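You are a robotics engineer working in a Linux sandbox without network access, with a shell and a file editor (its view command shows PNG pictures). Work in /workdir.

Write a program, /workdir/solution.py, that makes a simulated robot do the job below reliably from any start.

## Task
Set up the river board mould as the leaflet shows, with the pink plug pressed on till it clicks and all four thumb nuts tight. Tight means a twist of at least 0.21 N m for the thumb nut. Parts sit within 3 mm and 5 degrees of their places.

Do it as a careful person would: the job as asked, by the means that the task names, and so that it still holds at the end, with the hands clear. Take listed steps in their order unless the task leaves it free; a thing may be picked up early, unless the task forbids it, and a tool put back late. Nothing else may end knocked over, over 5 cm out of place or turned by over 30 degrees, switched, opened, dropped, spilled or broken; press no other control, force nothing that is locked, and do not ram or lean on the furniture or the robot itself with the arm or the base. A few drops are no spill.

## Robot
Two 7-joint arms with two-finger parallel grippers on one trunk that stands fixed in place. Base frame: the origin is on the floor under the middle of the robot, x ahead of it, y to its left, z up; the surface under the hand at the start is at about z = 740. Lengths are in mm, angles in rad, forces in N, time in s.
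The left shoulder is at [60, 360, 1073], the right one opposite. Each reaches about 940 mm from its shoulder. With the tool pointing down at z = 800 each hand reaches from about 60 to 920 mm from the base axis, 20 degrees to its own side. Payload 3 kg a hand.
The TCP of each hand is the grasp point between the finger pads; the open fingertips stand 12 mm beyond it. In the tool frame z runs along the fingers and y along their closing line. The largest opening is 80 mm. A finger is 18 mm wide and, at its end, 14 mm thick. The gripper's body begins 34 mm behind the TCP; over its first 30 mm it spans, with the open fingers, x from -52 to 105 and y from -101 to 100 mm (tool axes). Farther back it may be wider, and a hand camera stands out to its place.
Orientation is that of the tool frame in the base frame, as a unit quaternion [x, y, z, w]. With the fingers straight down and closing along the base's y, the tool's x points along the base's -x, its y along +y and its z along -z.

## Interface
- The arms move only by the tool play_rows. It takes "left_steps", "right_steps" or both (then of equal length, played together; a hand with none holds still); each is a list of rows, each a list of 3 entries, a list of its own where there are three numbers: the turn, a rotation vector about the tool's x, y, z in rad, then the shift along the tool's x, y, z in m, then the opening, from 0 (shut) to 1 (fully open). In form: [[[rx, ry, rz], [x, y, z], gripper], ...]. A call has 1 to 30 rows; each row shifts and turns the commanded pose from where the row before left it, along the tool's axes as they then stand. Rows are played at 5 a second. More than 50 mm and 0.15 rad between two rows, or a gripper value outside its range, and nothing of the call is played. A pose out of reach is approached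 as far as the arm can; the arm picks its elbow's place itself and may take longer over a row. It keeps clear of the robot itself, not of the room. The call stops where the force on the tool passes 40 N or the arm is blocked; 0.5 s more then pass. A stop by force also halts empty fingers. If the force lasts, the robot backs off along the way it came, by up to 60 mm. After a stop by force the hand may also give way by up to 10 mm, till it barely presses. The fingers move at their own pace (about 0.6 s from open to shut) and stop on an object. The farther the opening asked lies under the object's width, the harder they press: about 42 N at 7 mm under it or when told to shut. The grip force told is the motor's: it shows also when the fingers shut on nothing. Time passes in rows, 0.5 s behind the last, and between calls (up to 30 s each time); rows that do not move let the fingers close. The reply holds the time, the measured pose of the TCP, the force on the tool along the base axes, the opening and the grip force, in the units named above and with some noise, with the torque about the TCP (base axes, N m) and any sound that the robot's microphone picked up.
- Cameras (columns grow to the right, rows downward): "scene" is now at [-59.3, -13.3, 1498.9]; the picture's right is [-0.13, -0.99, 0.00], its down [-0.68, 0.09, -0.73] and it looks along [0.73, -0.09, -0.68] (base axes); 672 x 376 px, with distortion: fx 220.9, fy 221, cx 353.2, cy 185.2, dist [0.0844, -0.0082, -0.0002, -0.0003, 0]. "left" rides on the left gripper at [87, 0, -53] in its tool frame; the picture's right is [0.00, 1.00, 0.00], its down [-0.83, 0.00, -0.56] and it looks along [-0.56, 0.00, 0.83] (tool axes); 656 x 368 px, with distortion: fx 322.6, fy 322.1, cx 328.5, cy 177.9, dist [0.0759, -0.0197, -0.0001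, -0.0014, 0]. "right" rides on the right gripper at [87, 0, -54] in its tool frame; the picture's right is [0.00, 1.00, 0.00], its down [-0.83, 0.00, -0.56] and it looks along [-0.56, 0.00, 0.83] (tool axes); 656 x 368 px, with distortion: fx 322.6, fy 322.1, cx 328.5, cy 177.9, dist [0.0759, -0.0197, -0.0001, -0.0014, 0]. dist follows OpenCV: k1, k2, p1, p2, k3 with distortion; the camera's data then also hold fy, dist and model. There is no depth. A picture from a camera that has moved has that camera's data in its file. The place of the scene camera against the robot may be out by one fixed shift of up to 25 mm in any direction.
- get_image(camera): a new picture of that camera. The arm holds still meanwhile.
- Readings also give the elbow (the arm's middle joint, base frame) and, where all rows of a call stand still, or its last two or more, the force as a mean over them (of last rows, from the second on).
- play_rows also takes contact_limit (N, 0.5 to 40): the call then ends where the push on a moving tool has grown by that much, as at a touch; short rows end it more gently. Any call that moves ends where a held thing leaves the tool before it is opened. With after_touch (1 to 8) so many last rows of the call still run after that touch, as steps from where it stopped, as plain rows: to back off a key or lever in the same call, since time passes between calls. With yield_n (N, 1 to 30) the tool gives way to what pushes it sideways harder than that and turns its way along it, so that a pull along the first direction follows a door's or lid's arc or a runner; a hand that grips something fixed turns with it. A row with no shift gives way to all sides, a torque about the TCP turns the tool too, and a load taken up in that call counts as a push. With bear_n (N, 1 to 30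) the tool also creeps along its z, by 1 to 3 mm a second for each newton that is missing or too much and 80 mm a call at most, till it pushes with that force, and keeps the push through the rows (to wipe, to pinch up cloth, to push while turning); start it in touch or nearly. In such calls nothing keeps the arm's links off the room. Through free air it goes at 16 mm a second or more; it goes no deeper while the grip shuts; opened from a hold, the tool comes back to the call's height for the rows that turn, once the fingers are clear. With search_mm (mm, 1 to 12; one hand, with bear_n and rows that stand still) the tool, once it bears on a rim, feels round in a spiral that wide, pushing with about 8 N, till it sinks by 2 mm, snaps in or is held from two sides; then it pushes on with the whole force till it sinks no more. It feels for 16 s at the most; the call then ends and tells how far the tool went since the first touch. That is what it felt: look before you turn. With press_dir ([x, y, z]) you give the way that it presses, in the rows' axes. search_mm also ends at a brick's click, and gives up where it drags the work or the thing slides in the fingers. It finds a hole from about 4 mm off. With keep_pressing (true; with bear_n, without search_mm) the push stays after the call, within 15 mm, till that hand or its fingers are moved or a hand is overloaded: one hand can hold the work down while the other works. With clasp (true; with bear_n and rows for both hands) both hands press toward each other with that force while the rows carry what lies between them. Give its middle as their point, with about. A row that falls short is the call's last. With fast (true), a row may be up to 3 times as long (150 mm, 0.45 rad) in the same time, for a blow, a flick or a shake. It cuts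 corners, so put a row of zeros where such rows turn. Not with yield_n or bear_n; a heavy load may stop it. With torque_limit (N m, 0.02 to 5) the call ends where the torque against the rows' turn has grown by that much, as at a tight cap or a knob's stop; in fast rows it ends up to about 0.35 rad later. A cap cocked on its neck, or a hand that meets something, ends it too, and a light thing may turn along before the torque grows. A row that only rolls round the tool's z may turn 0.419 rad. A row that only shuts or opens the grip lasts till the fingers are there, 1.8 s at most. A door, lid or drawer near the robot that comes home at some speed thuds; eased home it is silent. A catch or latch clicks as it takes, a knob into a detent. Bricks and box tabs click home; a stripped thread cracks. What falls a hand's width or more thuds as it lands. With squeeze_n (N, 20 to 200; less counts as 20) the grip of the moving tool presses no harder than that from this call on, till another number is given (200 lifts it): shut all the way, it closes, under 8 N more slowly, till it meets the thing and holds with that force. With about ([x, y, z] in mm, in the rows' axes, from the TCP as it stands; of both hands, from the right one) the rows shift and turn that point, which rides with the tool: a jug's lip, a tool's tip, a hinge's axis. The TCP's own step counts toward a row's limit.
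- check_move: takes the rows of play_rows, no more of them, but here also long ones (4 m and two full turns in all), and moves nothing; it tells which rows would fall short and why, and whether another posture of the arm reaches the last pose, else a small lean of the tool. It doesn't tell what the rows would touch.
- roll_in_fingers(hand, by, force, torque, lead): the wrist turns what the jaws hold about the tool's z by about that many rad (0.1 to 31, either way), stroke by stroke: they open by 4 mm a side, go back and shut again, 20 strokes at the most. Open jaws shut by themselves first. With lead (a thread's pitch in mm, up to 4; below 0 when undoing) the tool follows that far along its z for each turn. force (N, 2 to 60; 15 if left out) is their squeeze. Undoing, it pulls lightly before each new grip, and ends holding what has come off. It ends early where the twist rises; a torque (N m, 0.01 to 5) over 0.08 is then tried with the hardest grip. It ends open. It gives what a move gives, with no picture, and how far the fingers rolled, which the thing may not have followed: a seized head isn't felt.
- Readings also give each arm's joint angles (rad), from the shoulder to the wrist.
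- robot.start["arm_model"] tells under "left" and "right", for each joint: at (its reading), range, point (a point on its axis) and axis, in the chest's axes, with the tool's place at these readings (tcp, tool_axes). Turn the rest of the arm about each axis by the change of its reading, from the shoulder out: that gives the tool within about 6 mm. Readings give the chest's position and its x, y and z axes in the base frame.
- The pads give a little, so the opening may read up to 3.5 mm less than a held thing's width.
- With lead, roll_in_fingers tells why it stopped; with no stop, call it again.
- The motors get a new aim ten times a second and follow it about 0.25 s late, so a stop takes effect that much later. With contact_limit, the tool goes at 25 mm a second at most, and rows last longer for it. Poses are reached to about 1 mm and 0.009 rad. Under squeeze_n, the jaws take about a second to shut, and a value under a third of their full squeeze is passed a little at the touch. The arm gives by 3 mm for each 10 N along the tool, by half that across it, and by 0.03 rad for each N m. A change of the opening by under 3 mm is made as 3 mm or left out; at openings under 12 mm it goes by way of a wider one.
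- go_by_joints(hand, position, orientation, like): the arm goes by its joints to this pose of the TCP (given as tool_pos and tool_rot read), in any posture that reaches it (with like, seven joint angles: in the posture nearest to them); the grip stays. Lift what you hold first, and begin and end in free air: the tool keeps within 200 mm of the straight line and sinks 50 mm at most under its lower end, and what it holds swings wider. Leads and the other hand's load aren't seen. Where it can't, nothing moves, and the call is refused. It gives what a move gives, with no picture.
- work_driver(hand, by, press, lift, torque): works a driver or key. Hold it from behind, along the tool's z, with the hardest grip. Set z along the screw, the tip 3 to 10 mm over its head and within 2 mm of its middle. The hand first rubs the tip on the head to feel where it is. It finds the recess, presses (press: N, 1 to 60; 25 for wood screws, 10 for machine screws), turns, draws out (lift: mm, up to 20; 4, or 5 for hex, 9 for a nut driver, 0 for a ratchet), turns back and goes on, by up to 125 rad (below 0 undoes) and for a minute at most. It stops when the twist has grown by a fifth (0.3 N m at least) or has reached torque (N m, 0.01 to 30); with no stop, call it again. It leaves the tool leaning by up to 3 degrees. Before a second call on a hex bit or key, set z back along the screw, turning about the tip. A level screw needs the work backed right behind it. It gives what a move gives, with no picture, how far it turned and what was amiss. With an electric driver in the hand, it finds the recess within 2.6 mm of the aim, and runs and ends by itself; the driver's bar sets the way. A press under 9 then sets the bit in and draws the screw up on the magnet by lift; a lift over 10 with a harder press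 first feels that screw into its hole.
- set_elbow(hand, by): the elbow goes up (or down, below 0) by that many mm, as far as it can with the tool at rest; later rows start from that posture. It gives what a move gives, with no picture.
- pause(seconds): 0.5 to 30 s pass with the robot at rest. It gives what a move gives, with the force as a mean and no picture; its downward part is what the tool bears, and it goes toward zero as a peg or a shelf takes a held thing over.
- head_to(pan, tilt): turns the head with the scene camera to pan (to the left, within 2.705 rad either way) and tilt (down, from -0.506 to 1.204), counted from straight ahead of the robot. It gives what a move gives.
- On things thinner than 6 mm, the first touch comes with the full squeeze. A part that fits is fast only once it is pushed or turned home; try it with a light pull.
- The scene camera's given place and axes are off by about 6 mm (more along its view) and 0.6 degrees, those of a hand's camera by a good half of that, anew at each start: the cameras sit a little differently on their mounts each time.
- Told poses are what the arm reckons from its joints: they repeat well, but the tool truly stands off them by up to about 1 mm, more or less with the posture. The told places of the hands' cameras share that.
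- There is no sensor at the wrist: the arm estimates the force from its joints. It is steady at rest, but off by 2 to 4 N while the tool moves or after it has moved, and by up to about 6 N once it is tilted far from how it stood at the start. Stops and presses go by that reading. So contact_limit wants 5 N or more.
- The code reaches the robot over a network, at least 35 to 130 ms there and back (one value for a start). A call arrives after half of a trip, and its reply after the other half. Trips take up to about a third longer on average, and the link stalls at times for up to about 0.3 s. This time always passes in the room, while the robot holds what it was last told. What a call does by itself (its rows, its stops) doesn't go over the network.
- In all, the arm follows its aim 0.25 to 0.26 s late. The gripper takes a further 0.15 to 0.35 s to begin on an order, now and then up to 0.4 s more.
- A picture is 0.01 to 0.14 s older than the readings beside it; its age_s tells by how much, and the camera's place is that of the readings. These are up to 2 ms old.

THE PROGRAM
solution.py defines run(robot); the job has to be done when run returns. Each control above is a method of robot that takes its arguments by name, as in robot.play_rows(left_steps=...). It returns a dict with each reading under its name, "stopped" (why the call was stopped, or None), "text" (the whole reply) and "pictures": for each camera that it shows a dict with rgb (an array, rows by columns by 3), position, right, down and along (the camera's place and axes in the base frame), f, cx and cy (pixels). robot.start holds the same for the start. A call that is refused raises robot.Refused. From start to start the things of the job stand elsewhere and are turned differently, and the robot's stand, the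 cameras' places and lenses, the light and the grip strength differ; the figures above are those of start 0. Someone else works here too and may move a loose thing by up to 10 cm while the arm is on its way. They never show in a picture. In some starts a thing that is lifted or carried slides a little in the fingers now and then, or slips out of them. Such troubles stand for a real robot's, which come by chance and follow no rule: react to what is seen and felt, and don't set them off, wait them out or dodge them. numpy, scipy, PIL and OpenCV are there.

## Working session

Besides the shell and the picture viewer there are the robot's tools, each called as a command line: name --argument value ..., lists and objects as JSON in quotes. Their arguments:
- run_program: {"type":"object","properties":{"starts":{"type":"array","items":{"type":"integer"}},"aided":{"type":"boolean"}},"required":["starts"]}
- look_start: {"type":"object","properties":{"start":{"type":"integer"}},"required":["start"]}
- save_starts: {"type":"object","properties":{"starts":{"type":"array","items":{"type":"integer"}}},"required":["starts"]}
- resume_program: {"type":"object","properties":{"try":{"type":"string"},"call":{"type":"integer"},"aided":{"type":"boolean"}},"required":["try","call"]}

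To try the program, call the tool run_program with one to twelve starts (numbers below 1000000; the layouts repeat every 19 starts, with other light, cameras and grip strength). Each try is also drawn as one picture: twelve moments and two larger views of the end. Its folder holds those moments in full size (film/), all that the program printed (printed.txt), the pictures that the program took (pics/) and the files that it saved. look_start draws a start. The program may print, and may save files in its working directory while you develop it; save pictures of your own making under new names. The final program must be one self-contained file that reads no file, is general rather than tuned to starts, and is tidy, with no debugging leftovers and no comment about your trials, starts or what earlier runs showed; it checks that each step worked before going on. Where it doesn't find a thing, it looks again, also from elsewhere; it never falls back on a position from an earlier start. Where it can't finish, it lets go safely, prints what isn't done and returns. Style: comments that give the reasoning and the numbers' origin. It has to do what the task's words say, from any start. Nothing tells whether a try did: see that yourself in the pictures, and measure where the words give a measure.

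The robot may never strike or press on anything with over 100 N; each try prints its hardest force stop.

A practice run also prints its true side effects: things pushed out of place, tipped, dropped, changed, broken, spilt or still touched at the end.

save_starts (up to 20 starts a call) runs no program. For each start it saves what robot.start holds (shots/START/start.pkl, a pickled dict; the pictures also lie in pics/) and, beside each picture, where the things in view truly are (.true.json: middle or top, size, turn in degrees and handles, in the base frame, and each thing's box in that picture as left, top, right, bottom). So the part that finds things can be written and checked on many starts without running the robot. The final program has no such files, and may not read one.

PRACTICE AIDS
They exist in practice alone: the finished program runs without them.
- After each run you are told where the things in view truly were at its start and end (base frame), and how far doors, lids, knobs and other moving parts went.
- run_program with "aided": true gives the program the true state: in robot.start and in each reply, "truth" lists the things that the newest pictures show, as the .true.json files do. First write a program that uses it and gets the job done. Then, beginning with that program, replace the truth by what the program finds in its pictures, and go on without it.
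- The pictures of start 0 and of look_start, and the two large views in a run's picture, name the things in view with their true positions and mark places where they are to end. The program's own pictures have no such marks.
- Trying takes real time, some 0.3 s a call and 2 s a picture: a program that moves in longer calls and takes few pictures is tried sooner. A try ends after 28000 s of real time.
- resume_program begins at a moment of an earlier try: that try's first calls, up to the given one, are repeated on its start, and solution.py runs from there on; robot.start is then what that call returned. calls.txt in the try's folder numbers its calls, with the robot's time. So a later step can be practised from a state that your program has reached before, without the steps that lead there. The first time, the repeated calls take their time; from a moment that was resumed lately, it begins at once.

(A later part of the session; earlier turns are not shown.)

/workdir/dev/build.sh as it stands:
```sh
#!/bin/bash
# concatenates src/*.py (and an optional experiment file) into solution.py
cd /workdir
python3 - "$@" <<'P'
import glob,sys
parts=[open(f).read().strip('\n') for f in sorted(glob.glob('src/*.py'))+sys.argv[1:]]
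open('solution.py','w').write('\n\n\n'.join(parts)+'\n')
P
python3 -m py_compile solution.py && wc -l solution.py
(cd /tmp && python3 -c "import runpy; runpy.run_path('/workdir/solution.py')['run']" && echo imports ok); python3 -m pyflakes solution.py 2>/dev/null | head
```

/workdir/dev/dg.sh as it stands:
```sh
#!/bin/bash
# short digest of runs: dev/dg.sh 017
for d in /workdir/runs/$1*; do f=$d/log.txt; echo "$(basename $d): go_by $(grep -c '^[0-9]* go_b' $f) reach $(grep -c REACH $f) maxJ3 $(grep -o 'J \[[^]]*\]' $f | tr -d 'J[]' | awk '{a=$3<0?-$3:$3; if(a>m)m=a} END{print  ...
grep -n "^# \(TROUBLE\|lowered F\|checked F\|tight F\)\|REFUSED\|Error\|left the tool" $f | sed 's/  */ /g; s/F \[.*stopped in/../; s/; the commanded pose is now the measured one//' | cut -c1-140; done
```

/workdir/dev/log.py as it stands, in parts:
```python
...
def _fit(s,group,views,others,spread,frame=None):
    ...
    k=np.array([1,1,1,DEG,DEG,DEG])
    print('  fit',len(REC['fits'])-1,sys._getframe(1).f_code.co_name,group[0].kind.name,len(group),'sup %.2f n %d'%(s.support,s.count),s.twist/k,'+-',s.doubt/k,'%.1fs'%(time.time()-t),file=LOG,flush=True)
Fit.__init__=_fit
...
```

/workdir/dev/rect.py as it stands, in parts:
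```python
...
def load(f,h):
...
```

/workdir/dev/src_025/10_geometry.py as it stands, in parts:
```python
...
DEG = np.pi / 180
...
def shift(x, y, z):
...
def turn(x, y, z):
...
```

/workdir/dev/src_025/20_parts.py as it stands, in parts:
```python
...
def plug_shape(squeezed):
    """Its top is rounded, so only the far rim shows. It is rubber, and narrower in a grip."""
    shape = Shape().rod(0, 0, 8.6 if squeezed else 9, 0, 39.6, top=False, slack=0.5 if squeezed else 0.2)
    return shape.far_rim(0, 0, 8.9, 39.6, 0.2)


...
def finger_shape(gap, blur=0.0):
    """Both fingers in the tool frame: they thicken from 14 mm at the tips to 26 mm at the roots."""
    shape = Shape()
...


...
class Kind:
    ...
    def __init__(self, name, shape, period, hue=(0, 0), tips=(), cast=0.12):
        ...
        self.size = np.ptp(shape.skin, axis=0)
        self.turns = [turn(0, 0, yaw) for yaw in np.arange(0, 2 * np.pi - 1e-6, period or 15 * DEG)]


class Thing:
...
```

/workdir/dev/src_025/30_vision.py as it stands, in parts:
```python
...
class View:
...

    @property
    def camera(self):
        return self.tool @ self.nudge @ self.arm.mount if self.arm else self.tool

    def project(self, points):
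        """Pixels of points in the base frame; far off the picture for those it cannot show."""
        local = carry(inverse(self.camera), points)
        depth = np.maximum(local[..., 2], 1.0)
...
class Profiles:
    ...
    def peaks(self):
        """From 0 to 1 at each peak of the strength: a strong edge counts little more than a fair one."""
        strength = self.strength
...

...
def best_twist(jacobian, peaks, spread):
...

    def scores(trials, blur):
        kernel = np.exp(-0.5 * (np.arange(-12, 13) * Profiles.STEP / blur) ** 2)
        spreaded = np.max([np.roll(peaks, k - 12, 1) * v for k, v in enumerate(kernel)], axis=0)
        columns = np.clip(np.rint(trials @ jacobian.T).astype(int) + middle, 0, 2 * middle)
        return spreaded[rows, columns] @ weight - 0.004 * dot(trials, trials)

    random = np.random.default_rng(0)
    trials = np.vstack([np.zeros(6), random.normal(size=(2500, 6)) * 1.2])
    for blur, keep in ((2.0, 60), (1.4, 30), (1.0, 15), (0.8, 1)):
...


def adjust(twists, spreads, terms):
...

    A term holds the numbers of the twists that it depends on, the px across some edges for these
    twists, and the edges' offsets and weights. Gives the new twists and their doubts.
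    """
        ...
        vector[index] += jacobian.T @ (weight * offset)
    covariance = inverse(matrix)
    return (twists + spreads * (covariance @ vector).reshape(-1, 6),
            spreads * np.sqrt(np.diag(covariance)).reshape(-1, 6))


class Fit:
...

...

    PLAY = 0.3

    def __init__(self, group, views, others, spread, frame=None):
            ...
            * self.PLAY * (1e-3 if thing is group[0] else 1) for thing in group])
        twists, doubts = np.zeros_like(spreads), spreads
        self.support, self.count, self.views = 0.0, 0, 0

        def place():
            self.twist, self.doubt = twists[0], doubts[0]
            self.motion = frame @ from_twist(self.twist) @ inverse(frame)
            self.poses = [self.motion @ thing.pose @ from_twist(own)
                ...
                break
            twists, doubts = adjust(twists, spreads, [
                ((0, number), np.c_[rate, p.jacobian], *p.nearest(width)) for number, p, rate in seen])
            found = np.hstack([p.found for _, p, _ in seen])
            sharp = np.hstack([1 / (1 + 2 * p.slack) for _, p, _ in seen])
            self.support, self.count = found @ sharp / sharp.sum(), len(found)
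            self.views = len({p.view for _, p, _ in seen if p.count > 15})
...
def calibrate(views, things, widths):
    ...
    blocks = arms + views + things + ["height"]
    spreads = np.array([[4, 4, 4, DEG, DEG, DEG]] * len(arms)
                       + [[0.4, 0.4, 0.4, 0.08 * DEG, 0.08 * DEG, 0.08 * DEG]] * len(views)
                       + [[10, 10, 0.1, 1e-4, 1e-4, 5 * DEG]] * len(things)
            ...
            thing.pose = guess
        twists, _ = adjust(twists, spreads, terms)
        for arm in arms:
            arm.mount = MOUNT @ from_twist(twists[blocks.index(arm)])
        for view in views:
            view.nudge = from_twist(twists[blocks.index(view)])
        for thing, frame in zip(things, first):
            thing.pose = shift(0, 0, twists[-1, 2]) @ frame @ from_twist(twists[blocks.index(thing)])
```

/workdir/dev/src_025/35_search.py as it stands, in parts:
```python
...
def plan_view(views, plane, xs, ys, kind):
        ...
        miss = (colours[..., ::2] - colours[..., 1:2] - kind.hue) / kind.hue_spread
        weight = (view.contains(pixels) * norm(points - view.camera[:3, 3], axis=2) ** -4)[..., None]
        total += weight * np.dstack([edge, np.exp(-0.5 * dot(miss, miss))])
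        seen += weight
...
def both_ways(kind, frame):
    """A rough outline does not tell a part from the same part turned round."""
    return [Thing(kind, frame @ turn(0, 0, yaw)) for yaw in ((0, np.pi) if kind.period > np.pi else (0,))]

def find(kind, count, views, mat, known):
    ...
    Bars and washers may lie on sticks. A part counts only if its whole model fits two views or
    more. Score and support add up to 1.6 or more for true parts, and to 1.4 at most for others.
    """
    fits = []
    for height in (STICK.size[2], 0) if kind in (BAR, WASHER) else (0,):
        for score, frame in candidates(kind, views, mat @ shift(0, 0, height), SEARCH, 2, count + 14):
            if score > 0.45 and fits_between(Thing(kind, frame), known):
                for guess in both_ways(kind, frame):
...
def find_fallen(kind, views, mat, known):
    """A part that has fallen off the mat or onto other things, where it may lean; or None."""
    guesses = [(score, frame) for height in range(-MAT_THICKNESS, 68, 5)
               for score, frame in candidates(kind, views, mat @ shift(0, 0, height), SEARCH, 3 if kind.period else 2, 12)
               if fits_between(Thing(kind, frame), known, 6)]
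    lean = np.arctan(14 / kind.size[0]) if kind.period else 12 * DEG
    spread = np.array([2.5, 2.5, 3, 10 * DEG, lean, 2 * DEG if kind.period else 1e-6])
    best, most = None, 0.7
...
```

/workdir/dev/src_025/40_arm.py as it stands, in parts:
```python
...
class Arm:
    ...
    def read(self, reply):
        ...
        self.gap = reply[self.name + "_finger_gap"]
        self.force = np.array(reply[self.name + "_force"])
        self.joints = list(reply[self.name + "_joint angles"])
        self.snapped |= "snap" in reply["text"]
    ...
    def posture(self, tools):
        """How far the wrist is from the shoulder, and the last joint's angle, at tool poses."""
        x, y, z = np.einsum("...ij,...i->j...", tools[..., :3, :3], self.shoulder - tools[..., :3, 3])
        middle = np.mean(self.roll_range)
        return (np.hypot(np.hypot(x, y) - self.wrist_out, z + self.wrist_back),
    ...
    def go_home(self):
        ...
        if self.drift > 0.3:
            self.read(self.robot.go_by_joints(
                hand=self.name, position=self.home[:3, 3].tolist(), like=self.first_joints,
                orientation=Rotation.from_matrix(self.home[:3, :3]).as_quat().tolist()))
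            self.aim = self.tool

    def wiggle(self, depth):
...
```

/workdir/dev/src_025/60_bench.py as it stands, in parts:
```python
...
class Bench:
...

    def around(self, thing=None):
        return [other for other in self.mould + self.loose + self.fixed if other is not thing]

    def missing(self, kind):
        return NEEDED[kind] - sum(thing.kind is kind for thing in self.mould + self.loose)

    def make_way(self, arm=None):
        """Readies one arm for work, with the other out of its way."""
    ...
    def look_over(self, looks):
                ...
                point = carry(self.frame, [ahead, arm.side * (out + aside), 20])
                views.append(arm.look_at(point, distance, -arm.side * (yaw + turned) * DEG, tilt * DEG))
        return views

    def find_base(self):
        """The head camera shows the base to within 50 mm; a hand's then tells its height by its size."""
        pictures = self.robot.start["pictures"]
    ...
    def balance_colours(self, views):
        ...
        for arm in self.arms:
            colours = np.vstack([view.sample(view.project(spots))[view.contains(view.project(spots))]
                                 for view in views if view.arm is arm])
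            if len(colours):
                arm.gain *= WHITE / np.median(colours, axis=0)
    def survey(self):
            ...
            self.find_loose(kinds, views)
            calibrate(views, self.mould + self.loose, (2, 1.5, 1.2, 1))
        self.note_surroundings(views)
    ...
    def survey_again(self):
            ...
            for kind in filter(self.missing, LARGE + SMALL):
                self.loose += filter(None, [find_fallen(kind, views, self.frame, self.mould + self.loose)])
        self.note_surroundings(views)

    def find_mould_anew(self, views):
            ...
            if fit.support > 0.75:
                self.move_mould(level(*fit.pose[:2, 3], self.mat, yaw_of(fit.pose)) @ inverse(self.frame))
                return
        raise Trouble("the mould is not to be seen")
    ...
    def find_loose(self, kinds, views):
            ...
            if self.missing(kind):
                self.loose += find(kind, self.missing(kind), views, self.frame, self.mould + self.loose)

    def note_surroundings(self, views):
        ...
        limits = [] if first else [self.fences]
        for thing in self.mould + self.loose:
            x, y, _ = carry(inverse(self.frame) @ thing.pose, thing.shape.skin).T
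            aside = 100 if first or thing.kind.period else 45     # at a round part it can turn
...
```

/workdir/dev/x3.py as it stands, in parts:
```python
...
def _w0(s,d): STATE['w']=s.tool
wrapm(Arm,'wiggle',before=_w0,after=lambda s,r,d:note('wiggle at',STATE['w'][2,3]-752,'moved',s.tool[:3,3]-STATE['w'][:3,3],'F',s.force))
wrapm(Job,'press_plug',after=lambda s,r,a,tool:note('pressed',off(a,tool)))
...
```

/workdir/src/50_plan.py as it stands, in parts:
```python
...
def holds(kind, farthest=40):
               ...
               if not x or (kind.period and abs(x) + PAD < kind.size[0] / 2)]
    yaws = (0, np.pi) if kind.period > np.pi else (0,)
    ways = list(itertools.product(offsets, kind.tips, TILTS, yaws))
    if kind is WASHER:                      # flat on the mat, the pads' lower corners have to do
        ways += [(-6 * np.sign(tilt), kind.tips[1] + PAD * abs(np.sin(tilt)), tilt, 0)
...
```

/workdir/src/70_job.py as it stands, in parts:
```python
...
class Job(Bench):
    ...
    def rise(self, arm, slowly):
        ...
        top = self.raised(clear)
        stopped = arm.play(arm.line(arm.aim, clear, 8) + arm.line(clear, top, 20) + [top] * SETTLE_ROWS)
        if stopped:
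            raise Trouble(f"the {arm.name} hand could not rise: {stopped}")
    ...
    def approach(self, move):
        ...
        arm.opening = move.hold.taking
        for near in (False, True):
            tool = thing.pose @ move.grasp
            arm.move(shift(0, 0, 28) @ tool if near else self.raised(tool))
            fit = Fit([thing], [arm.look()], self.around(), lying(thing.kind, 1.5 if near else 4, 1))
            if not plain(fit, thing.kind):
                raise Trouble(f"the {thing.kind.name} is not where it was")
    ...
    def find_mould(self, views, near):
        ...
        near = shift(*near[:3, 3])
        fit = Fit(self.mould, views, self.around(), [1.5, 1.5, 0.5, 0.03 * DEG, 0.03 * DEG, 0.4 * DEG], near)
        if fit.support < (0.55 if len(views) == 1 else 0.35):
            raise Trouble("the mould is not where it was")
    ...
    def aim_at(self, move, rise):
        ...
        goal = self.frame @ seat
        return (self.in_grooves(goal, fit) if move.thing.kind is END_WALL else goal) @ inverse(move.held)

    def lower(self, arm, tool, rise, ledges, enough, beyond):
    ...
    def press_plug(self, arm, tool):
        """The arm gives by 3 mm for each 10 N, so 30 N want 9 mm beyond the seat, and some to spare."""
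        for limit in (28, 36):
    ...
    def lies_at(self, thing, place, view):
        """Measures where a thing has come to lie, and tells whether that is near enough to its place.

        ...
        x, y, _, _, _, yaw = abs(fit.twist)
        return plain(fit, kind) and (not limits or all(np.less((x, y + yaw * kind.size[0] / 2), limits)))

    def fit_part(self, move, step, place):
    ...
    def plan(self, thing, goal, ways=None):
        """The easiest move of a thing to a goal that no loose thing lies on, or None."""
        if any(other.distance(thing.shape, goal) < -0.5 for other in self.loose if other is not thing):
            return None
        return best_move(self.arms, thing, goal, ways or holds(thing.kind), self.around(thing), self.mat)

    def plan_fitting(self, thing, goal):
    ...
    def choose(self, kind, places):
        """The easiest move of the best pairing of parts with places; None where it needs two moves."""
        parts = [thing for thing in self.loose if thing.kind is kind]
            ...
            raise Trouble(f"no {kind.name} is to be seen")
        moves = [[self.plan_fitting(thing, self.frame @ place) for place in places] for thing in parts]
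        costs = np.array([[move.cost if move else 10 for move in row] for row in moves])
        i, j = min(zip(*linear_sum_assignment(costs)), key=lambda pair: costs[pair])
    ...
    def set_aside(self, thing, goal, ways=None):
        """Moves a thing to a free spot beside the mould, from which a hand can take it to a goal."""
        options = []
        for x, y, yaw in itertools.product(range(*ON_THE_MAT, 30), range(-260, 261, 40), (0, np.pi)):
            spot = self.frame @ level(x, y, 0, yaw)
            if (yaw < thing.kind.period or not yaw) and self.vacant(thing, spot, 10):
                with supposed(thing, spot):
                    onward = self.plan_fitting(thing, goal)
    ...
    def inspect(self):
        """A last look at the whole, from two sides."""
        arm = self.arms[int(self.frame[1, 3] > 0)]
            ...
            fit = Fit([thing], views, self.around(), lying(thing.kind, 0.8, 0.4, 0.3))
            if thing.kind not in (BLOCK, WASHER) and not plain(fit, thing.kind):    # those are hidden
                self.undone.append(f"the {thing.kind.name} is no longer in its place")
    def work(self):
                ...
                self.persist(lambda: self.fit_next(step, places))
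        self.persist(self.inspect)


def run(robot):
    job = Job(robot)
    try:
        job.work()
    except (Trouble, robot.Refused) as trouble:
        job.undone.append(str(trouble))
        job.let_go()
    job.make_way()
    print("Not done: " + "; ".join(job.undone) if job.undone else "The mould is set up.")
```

```bash
cd /workdir; python3 - <<'P'
import glob,re
n=0;tot=0
for d in sorted(glob.glob('runs/0*')):
    k=int(d.split('/')[1][:3])
    try: L=open(d+'/log.txt').read().split('\n')
    except: continue
    cur=None;picks=0;out=[]
    for l in L:
        m=re.match(r'# ==== (?:STAGE )?([a-z ]+)',l)
        if m: cur=m.group(1).strip(); picks+=1
        if 'left the tool' in l and not l.startswith('#'):
            z=re.search(r't [\d.]+ \[ *(\S+) +(\S+) +(\S+?) *\]',l)
            out.append((cur,z.group(3) if z else '', 'thud' in l))
    tot+=picks; n+=len(out)
    if k>=12 and picks: print(d[5:],picks,out)
print(n,tot)
P
```

```text
012_start0 13 [('clamp bar', '887.', True)]
012_start1 23 []
012_start15 7 []
015_start19 22 []
015_start21 25 [('maple slab', '855.3', False)]
015_start34 22 []
017_start21 20 []
017_start22 28 [('walnut slab', '885.5', False)]
017_start23 21 []
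017_start24 21 [('maple slab', '879.5', False)]
018_start25 20 []
018_start26 21 []
018_start27 24 []
018_start28 20 [('thumb nut', '878.8', True)]
018_start29 21 []
018_start30 20 []
018_start32 8 []
021_start31 20 []
021_start32 20 []
021_start33 21 []
021_start35 23 []
023_start4 24 [('end wall', '819.1', False)]
023_start5 12 []
023_start6 3 []
023_start7 4 []
025_start10 24 [('long wall', '817.2', False), ('end wall', '824.5', False), ('end wall', '887.3', True)]
025_start11 23 []
025_start13 4 [('maple slab', '885.7', False)]
025_start9 25 [('long wall', '828.5', False), ('end wall', '886.7', True)]
026_start13 4 []
16 582
```

```bash
cd /workdir; cat > /tmp/e.py <<'P'
exec(open('/workdir/dev/sub.py').read())
sub('20_parts.py','''    shape = Shape().rod(0, 0, 8.6 if squeezed else 9, 0, 39.6, top=False, slack=0.5 if squeezed else 0.2)
    return shape.far_rim(0, 0, 8.9, 39.6, 0.2)''','''    radius, slack = (8.6, 0.5) if squeezed else (9, 0.2)
    return Shape().rod(0, 0, radius, 0, 39.6, top=False, slack=slack).far_rim(0, 0, 8.9, 39.6, 0.2)''')
sub('20_parts.py','''they thicken from 14 mm at the tips to 26 mm at the roots."""''','''they are twice as thick at the roots as at the tips."""''')
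sub('20_parts.py','''        self.turns = [turn(0, 0, yaw) for yaw in np.arange(0, 2 * np.pi - 1e-6, period or 15 * DEG)]
''','''        self.turns = [turn(0, 0, yaw) for yaw in np.arange(0, 2 * np.pi - 1e-6, period or 15 * DEG)]
        self.facings = (0, np.pi) if period > np.pi else (0,)     # turned round, it may differ
''')
sub('30_vision.py','''"""From 0 to 1 at each peak of the strength: a strong edge counts little more than a fair one."""''','''"""From 0 to 1 at the strength's peaks: a strong edge counts little more than a fair one."""''')
sub('30_vision.py','''    twists, and the edges' offsets and weights. Gives the new twists and their doubts.''','''    twists, and the edges' offsets and weights.''')
sub('30_vision.py','''    covariance = inverse(matrix)
    return (twists + spreads * (covariance @ vector).reshape(-1, 6),
            spreads * np.sqrt(np.diag(covariance)).reshape(-1, 6))
''','''    return twists + spreads * np.linalg.solve(matrix, vector).reshape(-1, 6)
''')
sub('30_vision.py','''        twists, doubts = np.zeros_like(spreads), spreads
        self.support, self.count, self.views = 0.0, 0, 0
''','''        twists = np.zeros_like(spreads)
        self.support, self.views = 0.0, 0
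''')
sub('30_vision.py','''            self.twist, self.doubt = twists[0], doubts[0]
''','''            self.twist = twists[0]
''')
sub('30_vision.py','''            twists, doubts = adjust(twists, spreads, [
                ((0, number), np.c_[rate, p.jacobian], *p.nearest(width)) for number, p, rate in seen])
''','''            terms = [((0, number), np.c_[rate, p.jacobian], *p.nearest(width))
                     for number, p, rate in seen]
            twists = adjust(twists, spreads, terms)
''')
sub('30_vision.py','''self.support, self.count = found @ sharp / sharp.sum(), len(found)''','''self.support = found @ sharp / sharp.sum()''')
sub('30_vision.py','''        twists, _ = adjust(twists, spreads, terms)
        for arm in arms:
            arm.mount = MOUNT @ from_twist(twists[blocks.index(arm)])
        for view in views:
            view.nudge = from_twist(twists[blocks.index(view)])
        for thing, frame in zip(things, first):
            thing.pose = shift(0, 0, twists[-1, 2]) @ frame @ from_twist(twists[blocks.index(thing)])
''','''        twists = adjust(twists, spreads, terms)
        change = dict(zip(blocks, map(from_twist, twists)))
        for arm in arms:
            arm.mount = MOUNT @ change[arm]
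        for view in views:
            view.nudge = change[view]
        for thing, frame in zip(things, first):
            thing.pose = shift(0, 0, change["height"][2, 3]) @ frame @ change[thing]
''')
sub('30_vision.py','''    spreads = np.array([[4, 4, 4, DEG, DEG, DEG]] * len(arms)
''','''    # The robot's description has the mounts off by 4 mm and the arm by up to 1 mm.
    spreads = np.array([[4, 4, 4, DEG, DEG, DEG]] * len(arms)
''')
sub('30_vision.py','''    random = np.random.default_rng(0)
''','''    # From coarse to fine: each round scatters new trials about the best of the last.
    random = np.random.default_rng(0)
''')
sub('30_vision.py','''        spreaded = np.max([np.roll(peaks, k - 12, 1) * v for k, v in enumerate(kernel)], axis=0)
        columns = np.clip(np.rint(trials @ jacobian.T).astype(int) + middle, 0, 2 * middle)
        return spreaded[rows, columns] @ weight''','''        widened = np.max([np.roll(peaks, k - 12, 1) * v for k, v in enumerate(kernel)], axis=0)
        columns = np.clip(np.rint(trials @ jacobian.T).astype(int) + middle, 0, 2 * middle)
        return widened[rows, columns] @ weight''')
sub('30_vision.py','''    PLAY = 0.3
''','''    PLAY = 0.3                              # mm; the holes are 0.6 to 2 mm wider than the studs
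''')
sub('35_search.py','''        weight = (view.contains(pixels) * norm(points - view.camera[:3, 3], axis=2) ** -4)[..., None]
''','''        distance = norm(points - view.camera[:3, 3], axis=2)      # near views are the sharp ones
        weight = (view.contains(pixels) * distance ** -4)[..., None]
''')
sub('35_search.py','''    return [Thing(kind, frame @ turn(0, 0, yaw)) for yaw in ((0, np.pi) if kind.period > np.pi else (0,))]''','''    return [Thing(kind, frame @ turn(0, 0, yaw)) for yaw in kind.facings]''')
sub('35_search.py','''    more. Score and support add up to 1.6 or more for true parts, and to 1.4 at most for others.
''','''    more: its score and its support, each up to 1, have to average three quarters.
''')
sub('35_search.py','''        for score, frame in candidates(kind, views, mat @ shift(0, 0, height), SEARCH, 2, count + 14):
''','''        ground = mat @ shift(0, 0, height)
        for score, frame in candidates(kind, views, ground, SEARCH, 2, count + 14):
''')
sub('35_search.py','''    guesses = [(score, frame) for height in range(-MAT_THICKNESS, 68, 5)
               for score, frame in candidates(kind, views, mat @ shift(0, 0, height), SEARCH, 3 if kind.period else 2, 12)
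               if fits_between(Thing(kind, frame), known, 6)]
    lean = np.arctan(14 / kind.size[0]) if kind.period else 12 * DEG
''','''    grounds = [mat @ shift(0, 0, height) for height in np.arange(-MAT_THICKNESS, BAR_TOP + 2, 5)]
    cell = 3 if kind.period else 2
    guesses = [(score, frame) for ground in grounds
               for score, frame in candidates(kind, views, ground, SEARCH, cell, 12)
               if fits_between(Thing(kind, frame), known, 6)]
    # A long part may have one end on a ledge, such as the mat's edge.
    lean = np.arctan((MAT_THICKNESS + 2) / kind.size[0]) if kind.period else 12 * DEG
''')
sub('40_arm.py','''        self.force = np.array(reply[self.name + "_force"])
''','')
sub('40_arm.py','''        x, y, z = np.einsum("...ij,...i->j...", tools[..., :3, :3], self.shoulder - tools[..., :3, 3])
''','''        to_shoulder = self.shoulder - tools[..., :3, 3]
        x, y, z = np.einsum("...ij,...i->j...", tools[..., :3, :3], to_shoulder)
''')
sub('50_plan.py','''    yaws = (0, np.pi) if kind.period > np.pi else (0,)
    ways = list(itertools.product(offsets, kind.tips, TILTS, yaws))
''','''    ways = list(itertools.product(offsets, kind.tips, TILTS, kind.facings))
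''')
sub('60_bench.py','''                views.append(arm.look_at(point, distance, -arm.side * (yaw + turned) * DEG, tilt * DEG))
''','''                inward = -arm.side * (yaw + turned)
                views.append(arm.look_at(point, distance, inward * DEG, tilt * DEG))
''')
sub('60_bench.py','''"""The head camera shows the base to within 50 mm; a hand's then tells its height by its size."""''','''"""The head camera shows roughly where the base is; a hand's tells its height by its size."""''')
sub('60_bench.py','''            colours = np.vstack([view.sample(view.project(spots))[view.contains(view.project(spots))]
                                 for view in views if view.arm is arm])
''','''            own = [(view, view.project(spots)) for view in views if view.arm is arm]
            colours = np.vstack([view.sample(at)[view.contains(at)] for view, at in own])
''')
sub('60_bench.py','''                self.loose += filter(None, [find_fallen(kind, views, self.frame, self.mould + self.loose)])
''','''                fallen = find_fallen(kind, views, self.frame, self.parts)
                if fallen:
                    self.loose.append(fallen)
''')
sub('60_bench.py','''                self.move_mould(level(*fit.pose[:2, 3], self.mat, yaw_of(fit.pose)) @ inverse(self.frame))
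''','''                frame = level(*fit.pose[:2, 3], self.mat, yaw_of(fit.pose))
                self.move_mould(frame @ inverse(self.frame))
''')
sub('60_bench.py','''find(kind, self.missing(kind), views, self.frame, self.mould + self.loose)''','''find(kind, self.missing(kind), views, self.frame, self.parts)''')
sub('60_bench.py','''    def around(self, thing=None):
        return [other for other in self.mould + self.loose + self.fixed if other is not thing]
''','''    @property
    def parts(self):
        return self.mould + self.loose

    def around(self, thing=None):
        return [other for other in self.parts + self.fixed if other is not thing]
''')
sub('60_bench.py','''for thing in self.mould + self.loose)

''','''for thing in self.parts)

''')
sub('60_bench.py','''calibrate(views, self.mould + self.loose, (2''','''calibrate(views, self.parts, (2''')
sub('60_bench.py','''        for thing in self.mould + self.loose:
            x, y, _''','''        for thing in self.parts:
            x, y, _''')
sub('70_job.py','''        stopped = arm.play(arm.line(arm.aim, clear, 8) + arm.line(clear, top, 20) + [top] * SETTLE_ROWS)
''','''        poses = arm.line(arm.aim, clear, 8) + arm.line(clear, top, 20)
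        stopped = arm.play(poses + [top] * SETTLE_ROWS)
''')
sub('70_job.py','''        for near in (False, True):
            tool = thing.pose @ move.grasp
            arm.move(shift(0, 0, 28) @ tool if near else self.raised(tool))
            fit = Fit([thing], [arm.look()], self.around(), lying(thing.kind, 1.5 if near else 4, 1))
''','''        for near, doubt in (False, 4), (True, 1.5):
            tool = thing.pose @ move.grasp
            arm.move(shift(0, 0, 28) @ tool if near else self.raised(tool))
            fit = Fit([thing], [arm.look()], self.around(), lying(thing.kind, doubt, 1))
''')
sub('70_job.py','''        fit = Fit(self.mould, views, self.around(), [1.5, 1.5, 0.5, 0.03 * DEG, 0.03 * DEG, 0.4 * DEG], near)
''','''        spread = [1.5, 1.5, 0.5, 0.03 * DEG, 0.03 * DEG, 0.4 * DEG]
        fit = Fit(self.mould, views, self.around(), spread, near)
''')
sub('70_job.py','''        return (self.in_grooves(goal, fit) if move.thing.kind is END_WALL else goal) @ inverse(move.held)
''','''        if move.thing.kind is END_WALL:
            goal = self.in_grooves(goal, fit)
        return goal @ inverse(move.held)
''')
sub('70_job.py','''"""The arm gives by 3 mm for each 10 N, so 30 N want 9 mm beyond the seat, and some to spare."""''','''"""A push fit takes up to 30 N, and the arm gives by 0.3 mm for each N; 4.5 mm are spare."""''')
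sub('70_job.py','''"""Measures where a thing has come to lie, and tells whether that is near enough to its place.''','''"""Measures where a thing has come to lie, and tells whether that is near enough its place.''')
sub('70_job.py','''        return plain(fit, kind) and (not limits or all(np.less((x, y + yaw * kind.size[0] / 2), limits)))
''','''        off = x, y + yaw * kind.size[0] / 2
        return plain(fit, kind) and (not limits or all(np.less(off, limits)))
''')
sub('70_job.py','''        if any(other.distance(thing.shape, goal) < -0.5 for other in self.loose if other is not thing):
            return None
        return best_move(self.arms, thing, goal, ways or holds(thing.kind), self.around(thing), self.mat)
''','''        others = self.around(thing)
        if any(other.distance(thing.shape, goal) < -0.5 for other in others if other in self.loose):
            return None
        return best_move(self.arms, thing, goal, ways or holds(thing.kind), others, self.mat)
''')
sub('70_job.py','''"""The easiest move of the best pairing of parts with places; None where it needs two moves."""''','''"""A part, its place's number and its move (None if it needs more than one).

        Parts and places are paired as a whole, so that no part is left with a place out of reach.
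        """''')
sub('70_job.py','''        moves = [[self.plan_fitting(thing, self.frame @ place) for place in places] for thing in parts]
''','''        goals = [self.frame @ place for place in places]
        moves = [[self.plan_fitting(thing, goal) for goal in goals] for thing in parts]
''')
sub('70_job.py','''"""Moves a thing to a free spot beside the mould, from which a hand can take it to a goal."""''','''"""Moves a thing to a free spot by the mould, from which a hand can take it to a goal."""''')
sub('70_job.py','''        for x, y, yaw in itertools.product(range(*ON_THE_MAT, 30), range(-260, 261, 40), (0, np.pi)):
            spot = self.frame @ level(x, y, 0, yaw)
            if (yaw < thing.kind.period or not yaw) and self.vacant(thing, spot, 10):
''','''        grid = itertools.product(range(*ON_THE_MAT, 30), range(-260, 261, 40), thing.kind.facings)
        for x, y, yaw in grid:
            spot = self.frame @ level(x, y, 0, yaw)
            if self.vacant(thing, spot, 10):
''')
sub('70_job.py','''        """A last look at the whole, from two sides."""''','''        """A last look at the whole, from two sides; bars and nuts hide the blocks and washers."""''')
sub('70_job.py','''not plain(fit, thing.kind):    # those are hidden''','''not plain(fit, thing.kind):''')
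P
python3 /tmp/e.py; awk 'length>100{print FILENAME":"FNR": "length": "$0}' src/*.py
sed -i "s/'sup %.2f n %d'%(s.support,s.count),s.twist\/k,'+-',s.doubt\/k,/'sup %.2f'%s.support,s.twist\/k,/" dev/log.py; sed -i "s/,'F',s.force))/))/" dev/x3.py; grep -n "s.count\|doubt\|s.force" dev/log.py dev/x3.py; dev/build.sh dev/log.py dev/x3.py
```

```text
src/60_bench.py:84: 101:         """The head camera shows roughly where the base is; a hand's tells its height by its size."""
1752 solution.py
imports ok
```

```bash
cd /workdir; grep -l REFUSED runs/*/log.txt; cat > /tmp/e.py <<'P'
exec(open('/workdir/dev/sub.py').read())
sub('60_bench.py','''"""The head camera shows roughly where the base is; a hand's tells its height by its size."""''','''"""The head camera shows about where the base is; a hand's tells its height by its size."""''')
sub('40_arm.py','''            self.read(self.robot.go_by_joints(
                hand=self.name, position=self.home[:3, 3].tolist(), like=self.first_joints,
                orientation=Rotation.from_matrix(self.home[:3, :3]).as_quat().tolist()))
            self.aim = self.tool
''','''            with contextlib.suppress(self.robot.Refused):     # then the posture has to do as it is
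                self.read(self.robot.go_by_joints(
                    hand=self.name, position=self.home[:3, 3].tolist(), like=self.first_joints,
                    orientation=Rotation.from_matrix(self.home[:3, :3]).as_quat().tolist()))
                self.aim = self.tool
''')
sub('70_job.py','''        self.persist(self.inspect)


def run(robot):
    job = Job(robot)
    try:
        job.work()
    except (Trouble, robot.Refused) as trouble:
        job.undone.append(str(trouble))
        job.let_go()
    job.make_way()
    print("Not done: " + "; ".join(job.undone) if job.undone else "The mould is set up.")
''','''        self.persist(self.inspect)

    def stand_clear(self):
        self.let_go()
        self.make_way()

    def report(self):
        placed = collections.Counter(thing.kind for thing in self.mould)
        undone = self.undone + [f"{count} x {kind.name} not put in"
                                for kind, count in (collections.Counter(NEEDED) - placed).items()]
        return "Not done: " + "; ".join(undone) + "." if undone else "The mould is set up."


def run(robot):
    job = Job(robot)
    for stage in job.work, job.stand_clear:
        try:
            stage()
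        except (Trouble, robot.Refused) as trouble:
            job.undone.append(str(trouble))
    print(job.report())
''')
P
python3 /tmp/e.py; awk 'length>100{print FILENAME":"FNR": "length": "$0}' src/*.py; dev/build.sh dev/log.py dev/x3.py
```

```text
1762 solution.py
imports ok
```

run_program --starts '[36]'

```text
start 36: the program ran to its end; ended at 1763 s after 572 calls; force stops 0; side effects: none; picture: runs/027_start36/film.png
truly, at the start (base frame, mm): mould base middle [700.0, -145.0, 792.0], turned -89.0 degrees; long wall middle [743.0, 41.0, 770.0], turned -179.0 degrees; end wall middle [811.0, 171.0, 770.0], turned -89.0 degrees; walnut slab middle [717.0, 104.0, 762.0], turned 1.0 degrees; press block middle [661.0, 170.0, 760.0], turned -89.0 degrees; clamp bar middle [786.0, 226.0, 765.0], turned -89.0 degrees; long wall middle [747.0, -330.0, 770.0], turned 1.0 degrees; end wall middle [818.0, -459.0, 770.0], turned -89.0 degrees; maple slab middle [723.0, -394.0, 762.0], turned -179.0 degrees; press block middle [668.0, -460.0, 760.0], turned -89.0 degrees; clamp bar middle [794.0, -514.0, 765.0], turned -89.0 degrees; thick washer middle [750.0, 284.0, 761.0], turned -89.0 degrees; thick washer middle [815.0, 284.0, 761.0], turned -89.0 degrees; thick washer middle [760.0, -572.0, 761.0], turned -89.0 degrees; thick washer middle [825.0, -572.0, 761.0], turned -89.0 degrees; thumb nut middle [658.0, 227.0, 760.0], turned 1.0 degrees
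truly, at the end (base frame, mm): mould base middle [699.0, -145.0, 792.0], turned -89.0 degrees; long wall middle [632.0, -145.0, 790.0], turned -89.0 degrees; end wall middle [697.0, -29.0, 790.0], turned -89.0 degrees; walnut slab middle [664.0, -146.0, 782.0], turned -89.0 degrees; press block middle [698.0, -90.0, 800.0], turned -89.0 degrees; clamp bar middle [697.0, -90.0, 813.0], turned -89.0 degrees; long wall middle [766.0, -143.0, 790.0], turned 91.0 degrees; end wall middle [701.0, -261.0, 790.0], turned -89.0 degrees; maple slab middle [733.0, -145.0, 782.0], turned 91.0 degrees; press block middle [698.0, -200.0, 800.0], turned -89.0 degrees; clamp bar middle [699.0, -199.0, 813.0], turned -89.0 degrees; thick washer middle [631.0, -90.0, 819.0], turned -134.0 degrees; thick washer middle [633.0, -200.0, 819.0], turned 39.0 degrees; thick washer middle [765.0, -89.0, 819.0], turned -37.0 degrees; thick washer middle [767.0, -199.0, 819.0], turned -52.0 degrees; thumb nut middle [631.0, -91.0, 829.0], turned -59.0 degrees
Trying again: the part slipped out of the right hand.
Trying again: the part slipped out of the left hand.
Trying again: the part slipped out of the left hand.
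The mould is set up.
```

```bash
cd /workdir; dev/dg.sh 027; grep -n "^# \(====\|TROUBLE\)" runs/027_start36/log.txt | cut -c1-90; grep "^[0-9]* roll" runs/027_start36/log.txt | tail -2 | cut -c1-700
```

```text
027_start36: go_by 10 reach 0 maxJ3 0.9 tight 4 1 thuds
124:84 play {right: 11} t 186.7 [ 712.8 -390.1 860.9] .. row 8 (right hand): the held thing left the tool 
125:# TROUBLE take the part slipped out of the right hand
458:280 play {left: 11} t 559.4 [785. 225.3 861.5] .. row 8 (left hand): the held thing left the tool 
459:# TROUBLE take the part slipped out of the left hand
680:411 play {left: 22} t 800.1 [709.8 24.4 886.4] .. row 13 (left hand): the held thing left the tool heard: thud
681:# TROUBLE fit_part the part slipped out of the left hand
29:# ==== plug [130. -70.] -> [  0. -90.] right [-0.19  0.   31.95] [15.64 -0.   -5.  ] 10
69:# ==== walnut slab [ 21. 249.] -> [-35.   0.] left [ 9.06 -0.01 18.82] [-89.3   0.  -10
112:# ==== maple slab [  20. -250.] -> [34.2  0. ] right [-10.     3.15  19.  ] [90.74 -0.
125:# TROUBLE take the part slipped out of the right hand
144:# ==== maple slab [  19. -250.] -> [34.2  0. ] right [-10.     3.15  19.  ] [90.69 -0.
183:# ==== long wall [  44. -187.] -> [67.  0.] right [ 0.  0. 35.] [90.81 -0.    0.  ] 24
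224:# ==== long wall [ 45. 186.] -> [-67.   0.] left [ 0.  0. 35.] [-89.36   0.    -0.  ] 
267:# ==== end wall [117. 315.] -> [  0. 116.] left [-10.   0.  35.] [ 0.76 -0.   -0.  ] 3
316:# ==== end wall [ 115. -315.] -> [   0. -116.] right [-25.   0.  35.] [ 0.77 -0.   -0.
362:# ==== press block [-34. 316.] -> [ 0. 55.] left [-0.52  0.   15.95] [ 0.83  0.   -5. 
403:# ==== press block [ -36. -315.] -> [  0. -55.] right [25.  0. 16.] [ 0.91 -0.   -0.  
447:# ==== clamp bar [ 93. 370.] -> [ 0. 55.] left [-0.7   0.   13.95] [ 0.98 -0.   -5.  ]
459:# TROUBLE take the part slipped out of the left hand
478:# ==== clamp bar [ 91. 366.] -> [ 0. 55.] left [-0.7   0.   13.95] [ 0.86 -0.   -5.  ]
515:# ==== clamp bar [  89. -371.] -> [  0. -55.] right [-20.   0.  14.] [ 0.87  0.   -0. 
554:# ==== washer [  53. -428.] -> [67. 55.] right [0. 0. 9.] [15.88  0.    0.  ] 552.42
589:# ==== washer [ 59. 429.] -> [-67.  55.] left [0. 0. 9.] [-43.88   0.     0.  ] 577.78
625:# ==== washer [ 119. -428.] -> [ 67. -55.] right [-1.29  0.    8.82] [ 15.8   0.  -10.
664:# ==== washer [123. 428.] -> [-67. -55.] left [-1.29  0.    8.82] [-43.95  -0.   -10. 
681:# TROUBLE fit_part the part slipped out of the left hand
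698:# ==== washer [ 29. 205.] -> [-67. -55.] right [ 4.01  0.   13.78] [ 15.89  -0.   -10.
734:# ==== thumb nut [ -39. -372.] -> [ 67. -55.] right [ 0.  0. 16.] [15.86  0.    0.  ] 
780:# ==== thumb nut [ -17. -431.] -> [-67. -55.] right [ 0.  0. 16.] [15.95 -0.    0.  ] 
820:# ==== thumb nut [-37. 372.] -> [-67.  55.] left [ 0.  0. 16.] [-44.21   0.    -0.  ] 
867:# ==== STAGE thumb nut 0
886:# ==== thumb nut [ 10. 180.] -> [67. 55.] right [ 0.  0. 16.] [15.63 -0.   -0.  ] 1491
563 roll {hand: right, by: 31, lead: 1.0, torque: 0.3} t 1668.5 [764.4 -88.3 838.8] F [ 0.9 -0.5 -0.4] J [ 0.5  0.9 -0.2]  gap 42.5 0.1  fingers rolled: 15.533 | strokes: 6
564 roll {hand: right, by: 31, lead: 1.0, torque: 0.3} t 1741.6 [765.3 -88.7 838. ] F [0.4 0.  0.2] J [0.  1.  0.5]  gap 42.5 0.1 the twist at the wrist rose to the torque asked for fingers rolled: 8.255 | strokes: 8 | stopped: the twist at the wrist rose to the torque asked for
```

View /workdir/runs/027_start36/film.png

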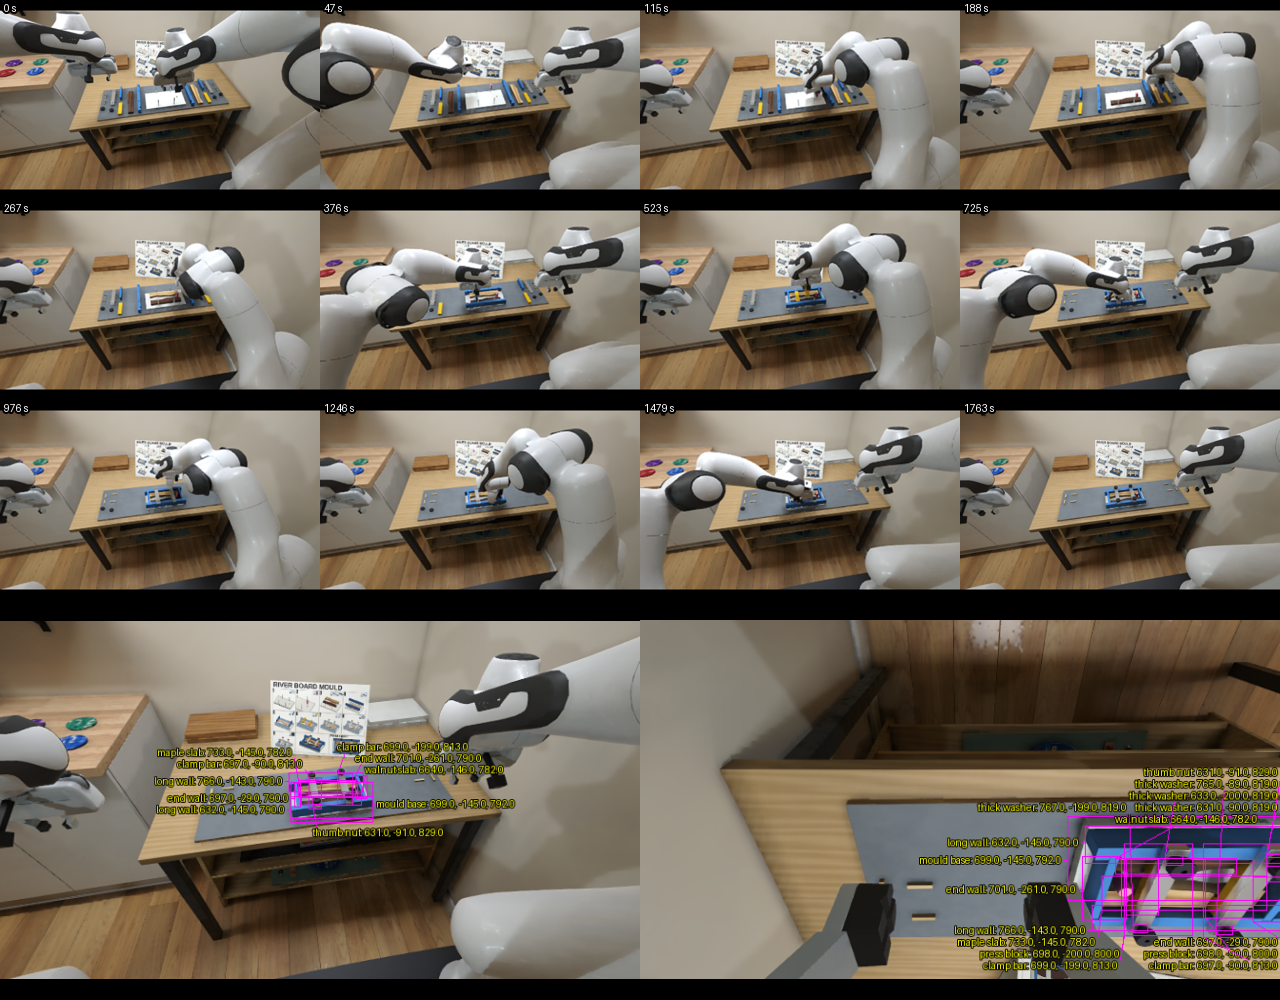

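```bash
cd /workdir; tail -3 runs/027_start36/calls.txt; cat > dev/x9.py <<'P'
def _run(robot):
    first=pickle.load(open('/workdir/shots/17/start.pkl','rb'))
    robot.start=dict(robot.start); robot.start.update(arm_model=first['arm_model']); robot.start.setdefault('text','')
    STATE['last']=robot.start
    a=Arm(robot,'right')
    def nuts():
        r=robot.get_image(camera='right'); T=r['truth']; T=T['things'] if isinstance(T,dict) else T
        return [(t['centre'],t['yaw']) for t in T if 'nut' in t['name'] or 'plug' in t['name'] or 'base' in t['name']]
    for x,y in((631,-90.5),(633,-200),(765,-88.7),(767,-199)):
        a.opening=36; tool=upright((x,y,838.2),15*DEG); top=shift(0,0,60)@tool
        a.move(top); before=nuts(); a.move(tool,exact=True)
        r=a.roll(1.5,lead=1,torque=0.24); print(x,y,r['stopped'],r['fingers rolled'],r['right_ft_torque'])
        a.move(shift(0,0,60)@a.aim); a.move(top); print('  before',before); print('  after ',nuts())
P
dev/build.sh dev/log.py dev/x3.py dev/x9.py
```

```text
570 1757.7 s play_rows
571 1757.8 s get_image
572 1762.8 s play_rows
1777 solution.py
imports ok
```

resume_program --try "027_start36" --call 572 --aided true

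```text
start 36: the program ran to its end; ended at 1864 s after 35 calls; force stops 0; side effects: none; picture: runs/028_start36/film.png
truly, at the start (base frame, mm): mould base middle [700.0, -145.0, 792.0], turned -89.0 degrees; long wall middle [743.0, 41.0, 770.0], turned -179.0 degrees; end wall middle [811.0, 171.0, 770.0], turned -89.0 degrees; walnut slab middle [717.0, 104.0, 762.0], turned 1.0 degrees; press block middle [661.0, 170.0, 760.0], turned -89.0 degrees; clamp bar middle [786.0, 226.0, 765.0], turned -89.0 degrees; long wall middle [747.0, -330.0, 770.0], turned 1.0 degrees; end wall middle [818.0, -459.0, 770.0], turned -89.0 degrees; maple slab middle [723.0, -394.0, 762.0], turned -179.0 degrees; press block middle [668.0, -460.0, 760.0], turned -89.0 degrees; clamp bar middle [794.0, -514.0, 765.0], turned -89.0 degrees; thick washer middle [750.0, 284.0, 761.0], turned -89.0 degrees; thick washer middle [815.0, 284.0, 761.0], turned -89.0 degrees; thick washer middle [760.0, -572.0, 761.0], turned -89.0 degrees; thick washer middle [825.0, -572.0, 761.0], turned -89.0 degrees; thumb nut middle [658.0, 227.0, 760.0], turned 1.0 degrees
truly, at the end (base frame, mm): mould base middle [699.0, -145.0, 792.0], turned -89.0 degrees; long wall middle [632.0, -145.0, 790.0], turned -89.0 degrees; end wall middle [697.0, -29.0, 790.0], turned -89.0 degrees; walnut slab middle [664.0, -147.0, 782.0], turned -89.0 degrees; press block middle [698.0, -90.0, 800.0], turned -89.0 degrees; clamp bar middle [697.0, -90.0, 813.0], turned -89.0 degrees; long wall middle [766.0, -143.0, 790.0], turned 91.0 degrees; end wall middle [700.0, -261.0, 790.0], turned -89.0 degrees; maple slab middle [733.0, -145.0, 782.0], turned 91.0 degrees; press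 block middle [698.0, -200.0, 800.0], turned -89.0 degrees; clamp bar middle [698.0, -199.0, 813.0], turned -90.0 degrees; thick washer middle [631.0, -90.0, 819.0], turned -134.0 degrees; thick washer middle [633.0, -201.0, 819.0], turned 39.0 degrees; thick washer middle [764.0, -89.0, 819.0], turned -37.0 degrees; thumb nut middle [631.0, -91.0, 829.0], turned -61.0 degrees; thumb nut middle [765.0, -89.0, 829.0], turned 158.0 degrees
631 -90.5 the twist at the wrist rose to the torque asked for 0.017 [-0.01, 0.05, 0.12]
  before [([699.0, -145.0, 792.0], -89.0), ([664.0, -146.0, 782.0], -89.0), ([631.0, -91.0, 829.0], -59.0)]
  after  [([699.0, -145.0, 792.0], -89.0), ([664.0, -146.0, 782.0], -89.0), ([631.0, -91.0, 829.0], -61.0)]
633 -200 the twist at the wrist rose to the torque asked for 1.03 [-0.01, -0.09, -0.01]
  before [([699.0, -145.0, 792.0], -89.0), ([664.0, -146.0, 782.0], -89.0), ([631.0, -91.0, 829.0], -61.0), ([765.0, -89.0, 829.0], 158.0)]
  after  [([698.0, -145.0, 792.0], -89.0), ([664.0, -147.0, 782.0], -89.0), ([631.0, -91.0, 829.0], -61.0), ([765.0, -89.0, 829.0], 158.0)]
765 -88.7 the twist at the wrist rose to the torque asked for 0.401 [0.09, -0.2, 0.08]
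  before [([698.0, -145.0, 792.0], -89.0), ([664.0, -147.0, 782.0], -89.0), ([631.0, -91.0, 829.0], -61.0), ([765.0, -89.0, 829.0], 158.0)]
  after  [([698.0, -145.0, 792.0], -89.0), ([664.0, -146.0, 782.0], -89.0), ([631.0, -90.0, 829.0], -61.0), ([765.0, -89.0, 829.0], 158.0)]
767 -199 the twist at the wrist rose to the torque asked for 0.681 [-0.01, 0.09, -0.05]
  before [([698.0, -145.0, 792.0], -89.0), ([664.0, -146.0, 782.0], -89.0), ([631.0, -90.0, 829.0], -61.0), ([765.0, -89.0, 829.0], 158.0)]
  after  [([699.0, -145.0, 792.0], -89.0), ([664.0, -147.0, 782.0], -89.0), ([631.0, -91.0, 829.0], -61.0), ([765.0, -89.0, 829.0], 158.0)]
```

```bash
cd /workdir; cat > dev/x9.py <<'P'
def _run(robot):
    first=pickle.load(open('/workdir/shots/17/start.pkl','rb'))
    robot.start=dict(robot.start); robot.start.update(arm_model=first['arm_model']); robot.start.setdefault('text','')
    STATE['last']=robot.start
    a=Arm(robot,'right')
    def nut(x,y):
        a.move(shift(0,0,40)@a.aim); a.move(upright((700,-150,930),15*DEG))
        r=robot.get_image(camera='right'); T=r['truth']; T=T['things'] if isinstance(T,dict) else T
        b=[t for t in T if 'base' in t['name']][0]
        n=[t for t in T if 'thumb' in t['name'] and abs(t['centre'][0]-x)+abs(t['centre'][1]-y)<15]
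        return (n[0]['centre'],n[0]['yaw']-b['yaw']) if n else ((x,y),None)
    a.move(upright((700,-150,930),15*DEG))
    for x,y in((631,-90.5),(765,-88.7)):
        (x,y,*_),yaw=nut(x,y); out=[yaw]
        for undo,tq in ((1,.1),(0,.15),(0,.21),(0,.3),(1,.3),(1,.3),(1,.3),(1,.3),(0,.4),(0,.5),(0,.6)):
            a.opening=36; tool=upright((x,y,838.2),15*DEG)
            a.move(shift(0,0,40)@tool); a.move(tool,exact=True)
            if undo: a.roll(-2.5,lead=-1,force=60); a.opening=36; a.move(tool,exact=True)
            r=a.roll(8,lead=1,torque=tq)
            (x,y,*_),yaw=nut(x,y); out.append((undo,tq,yaw,r['fingers rolled'],(r['stopped'] or '')[:26],'crack' in r['text']))
        print(out[0]); [print(' ',*o) for o in out[1:]]
P
dev/build.sh dev/log.py dev/x3.py dev/x9.py
```

```text
1785 solution.py
imports ok
```

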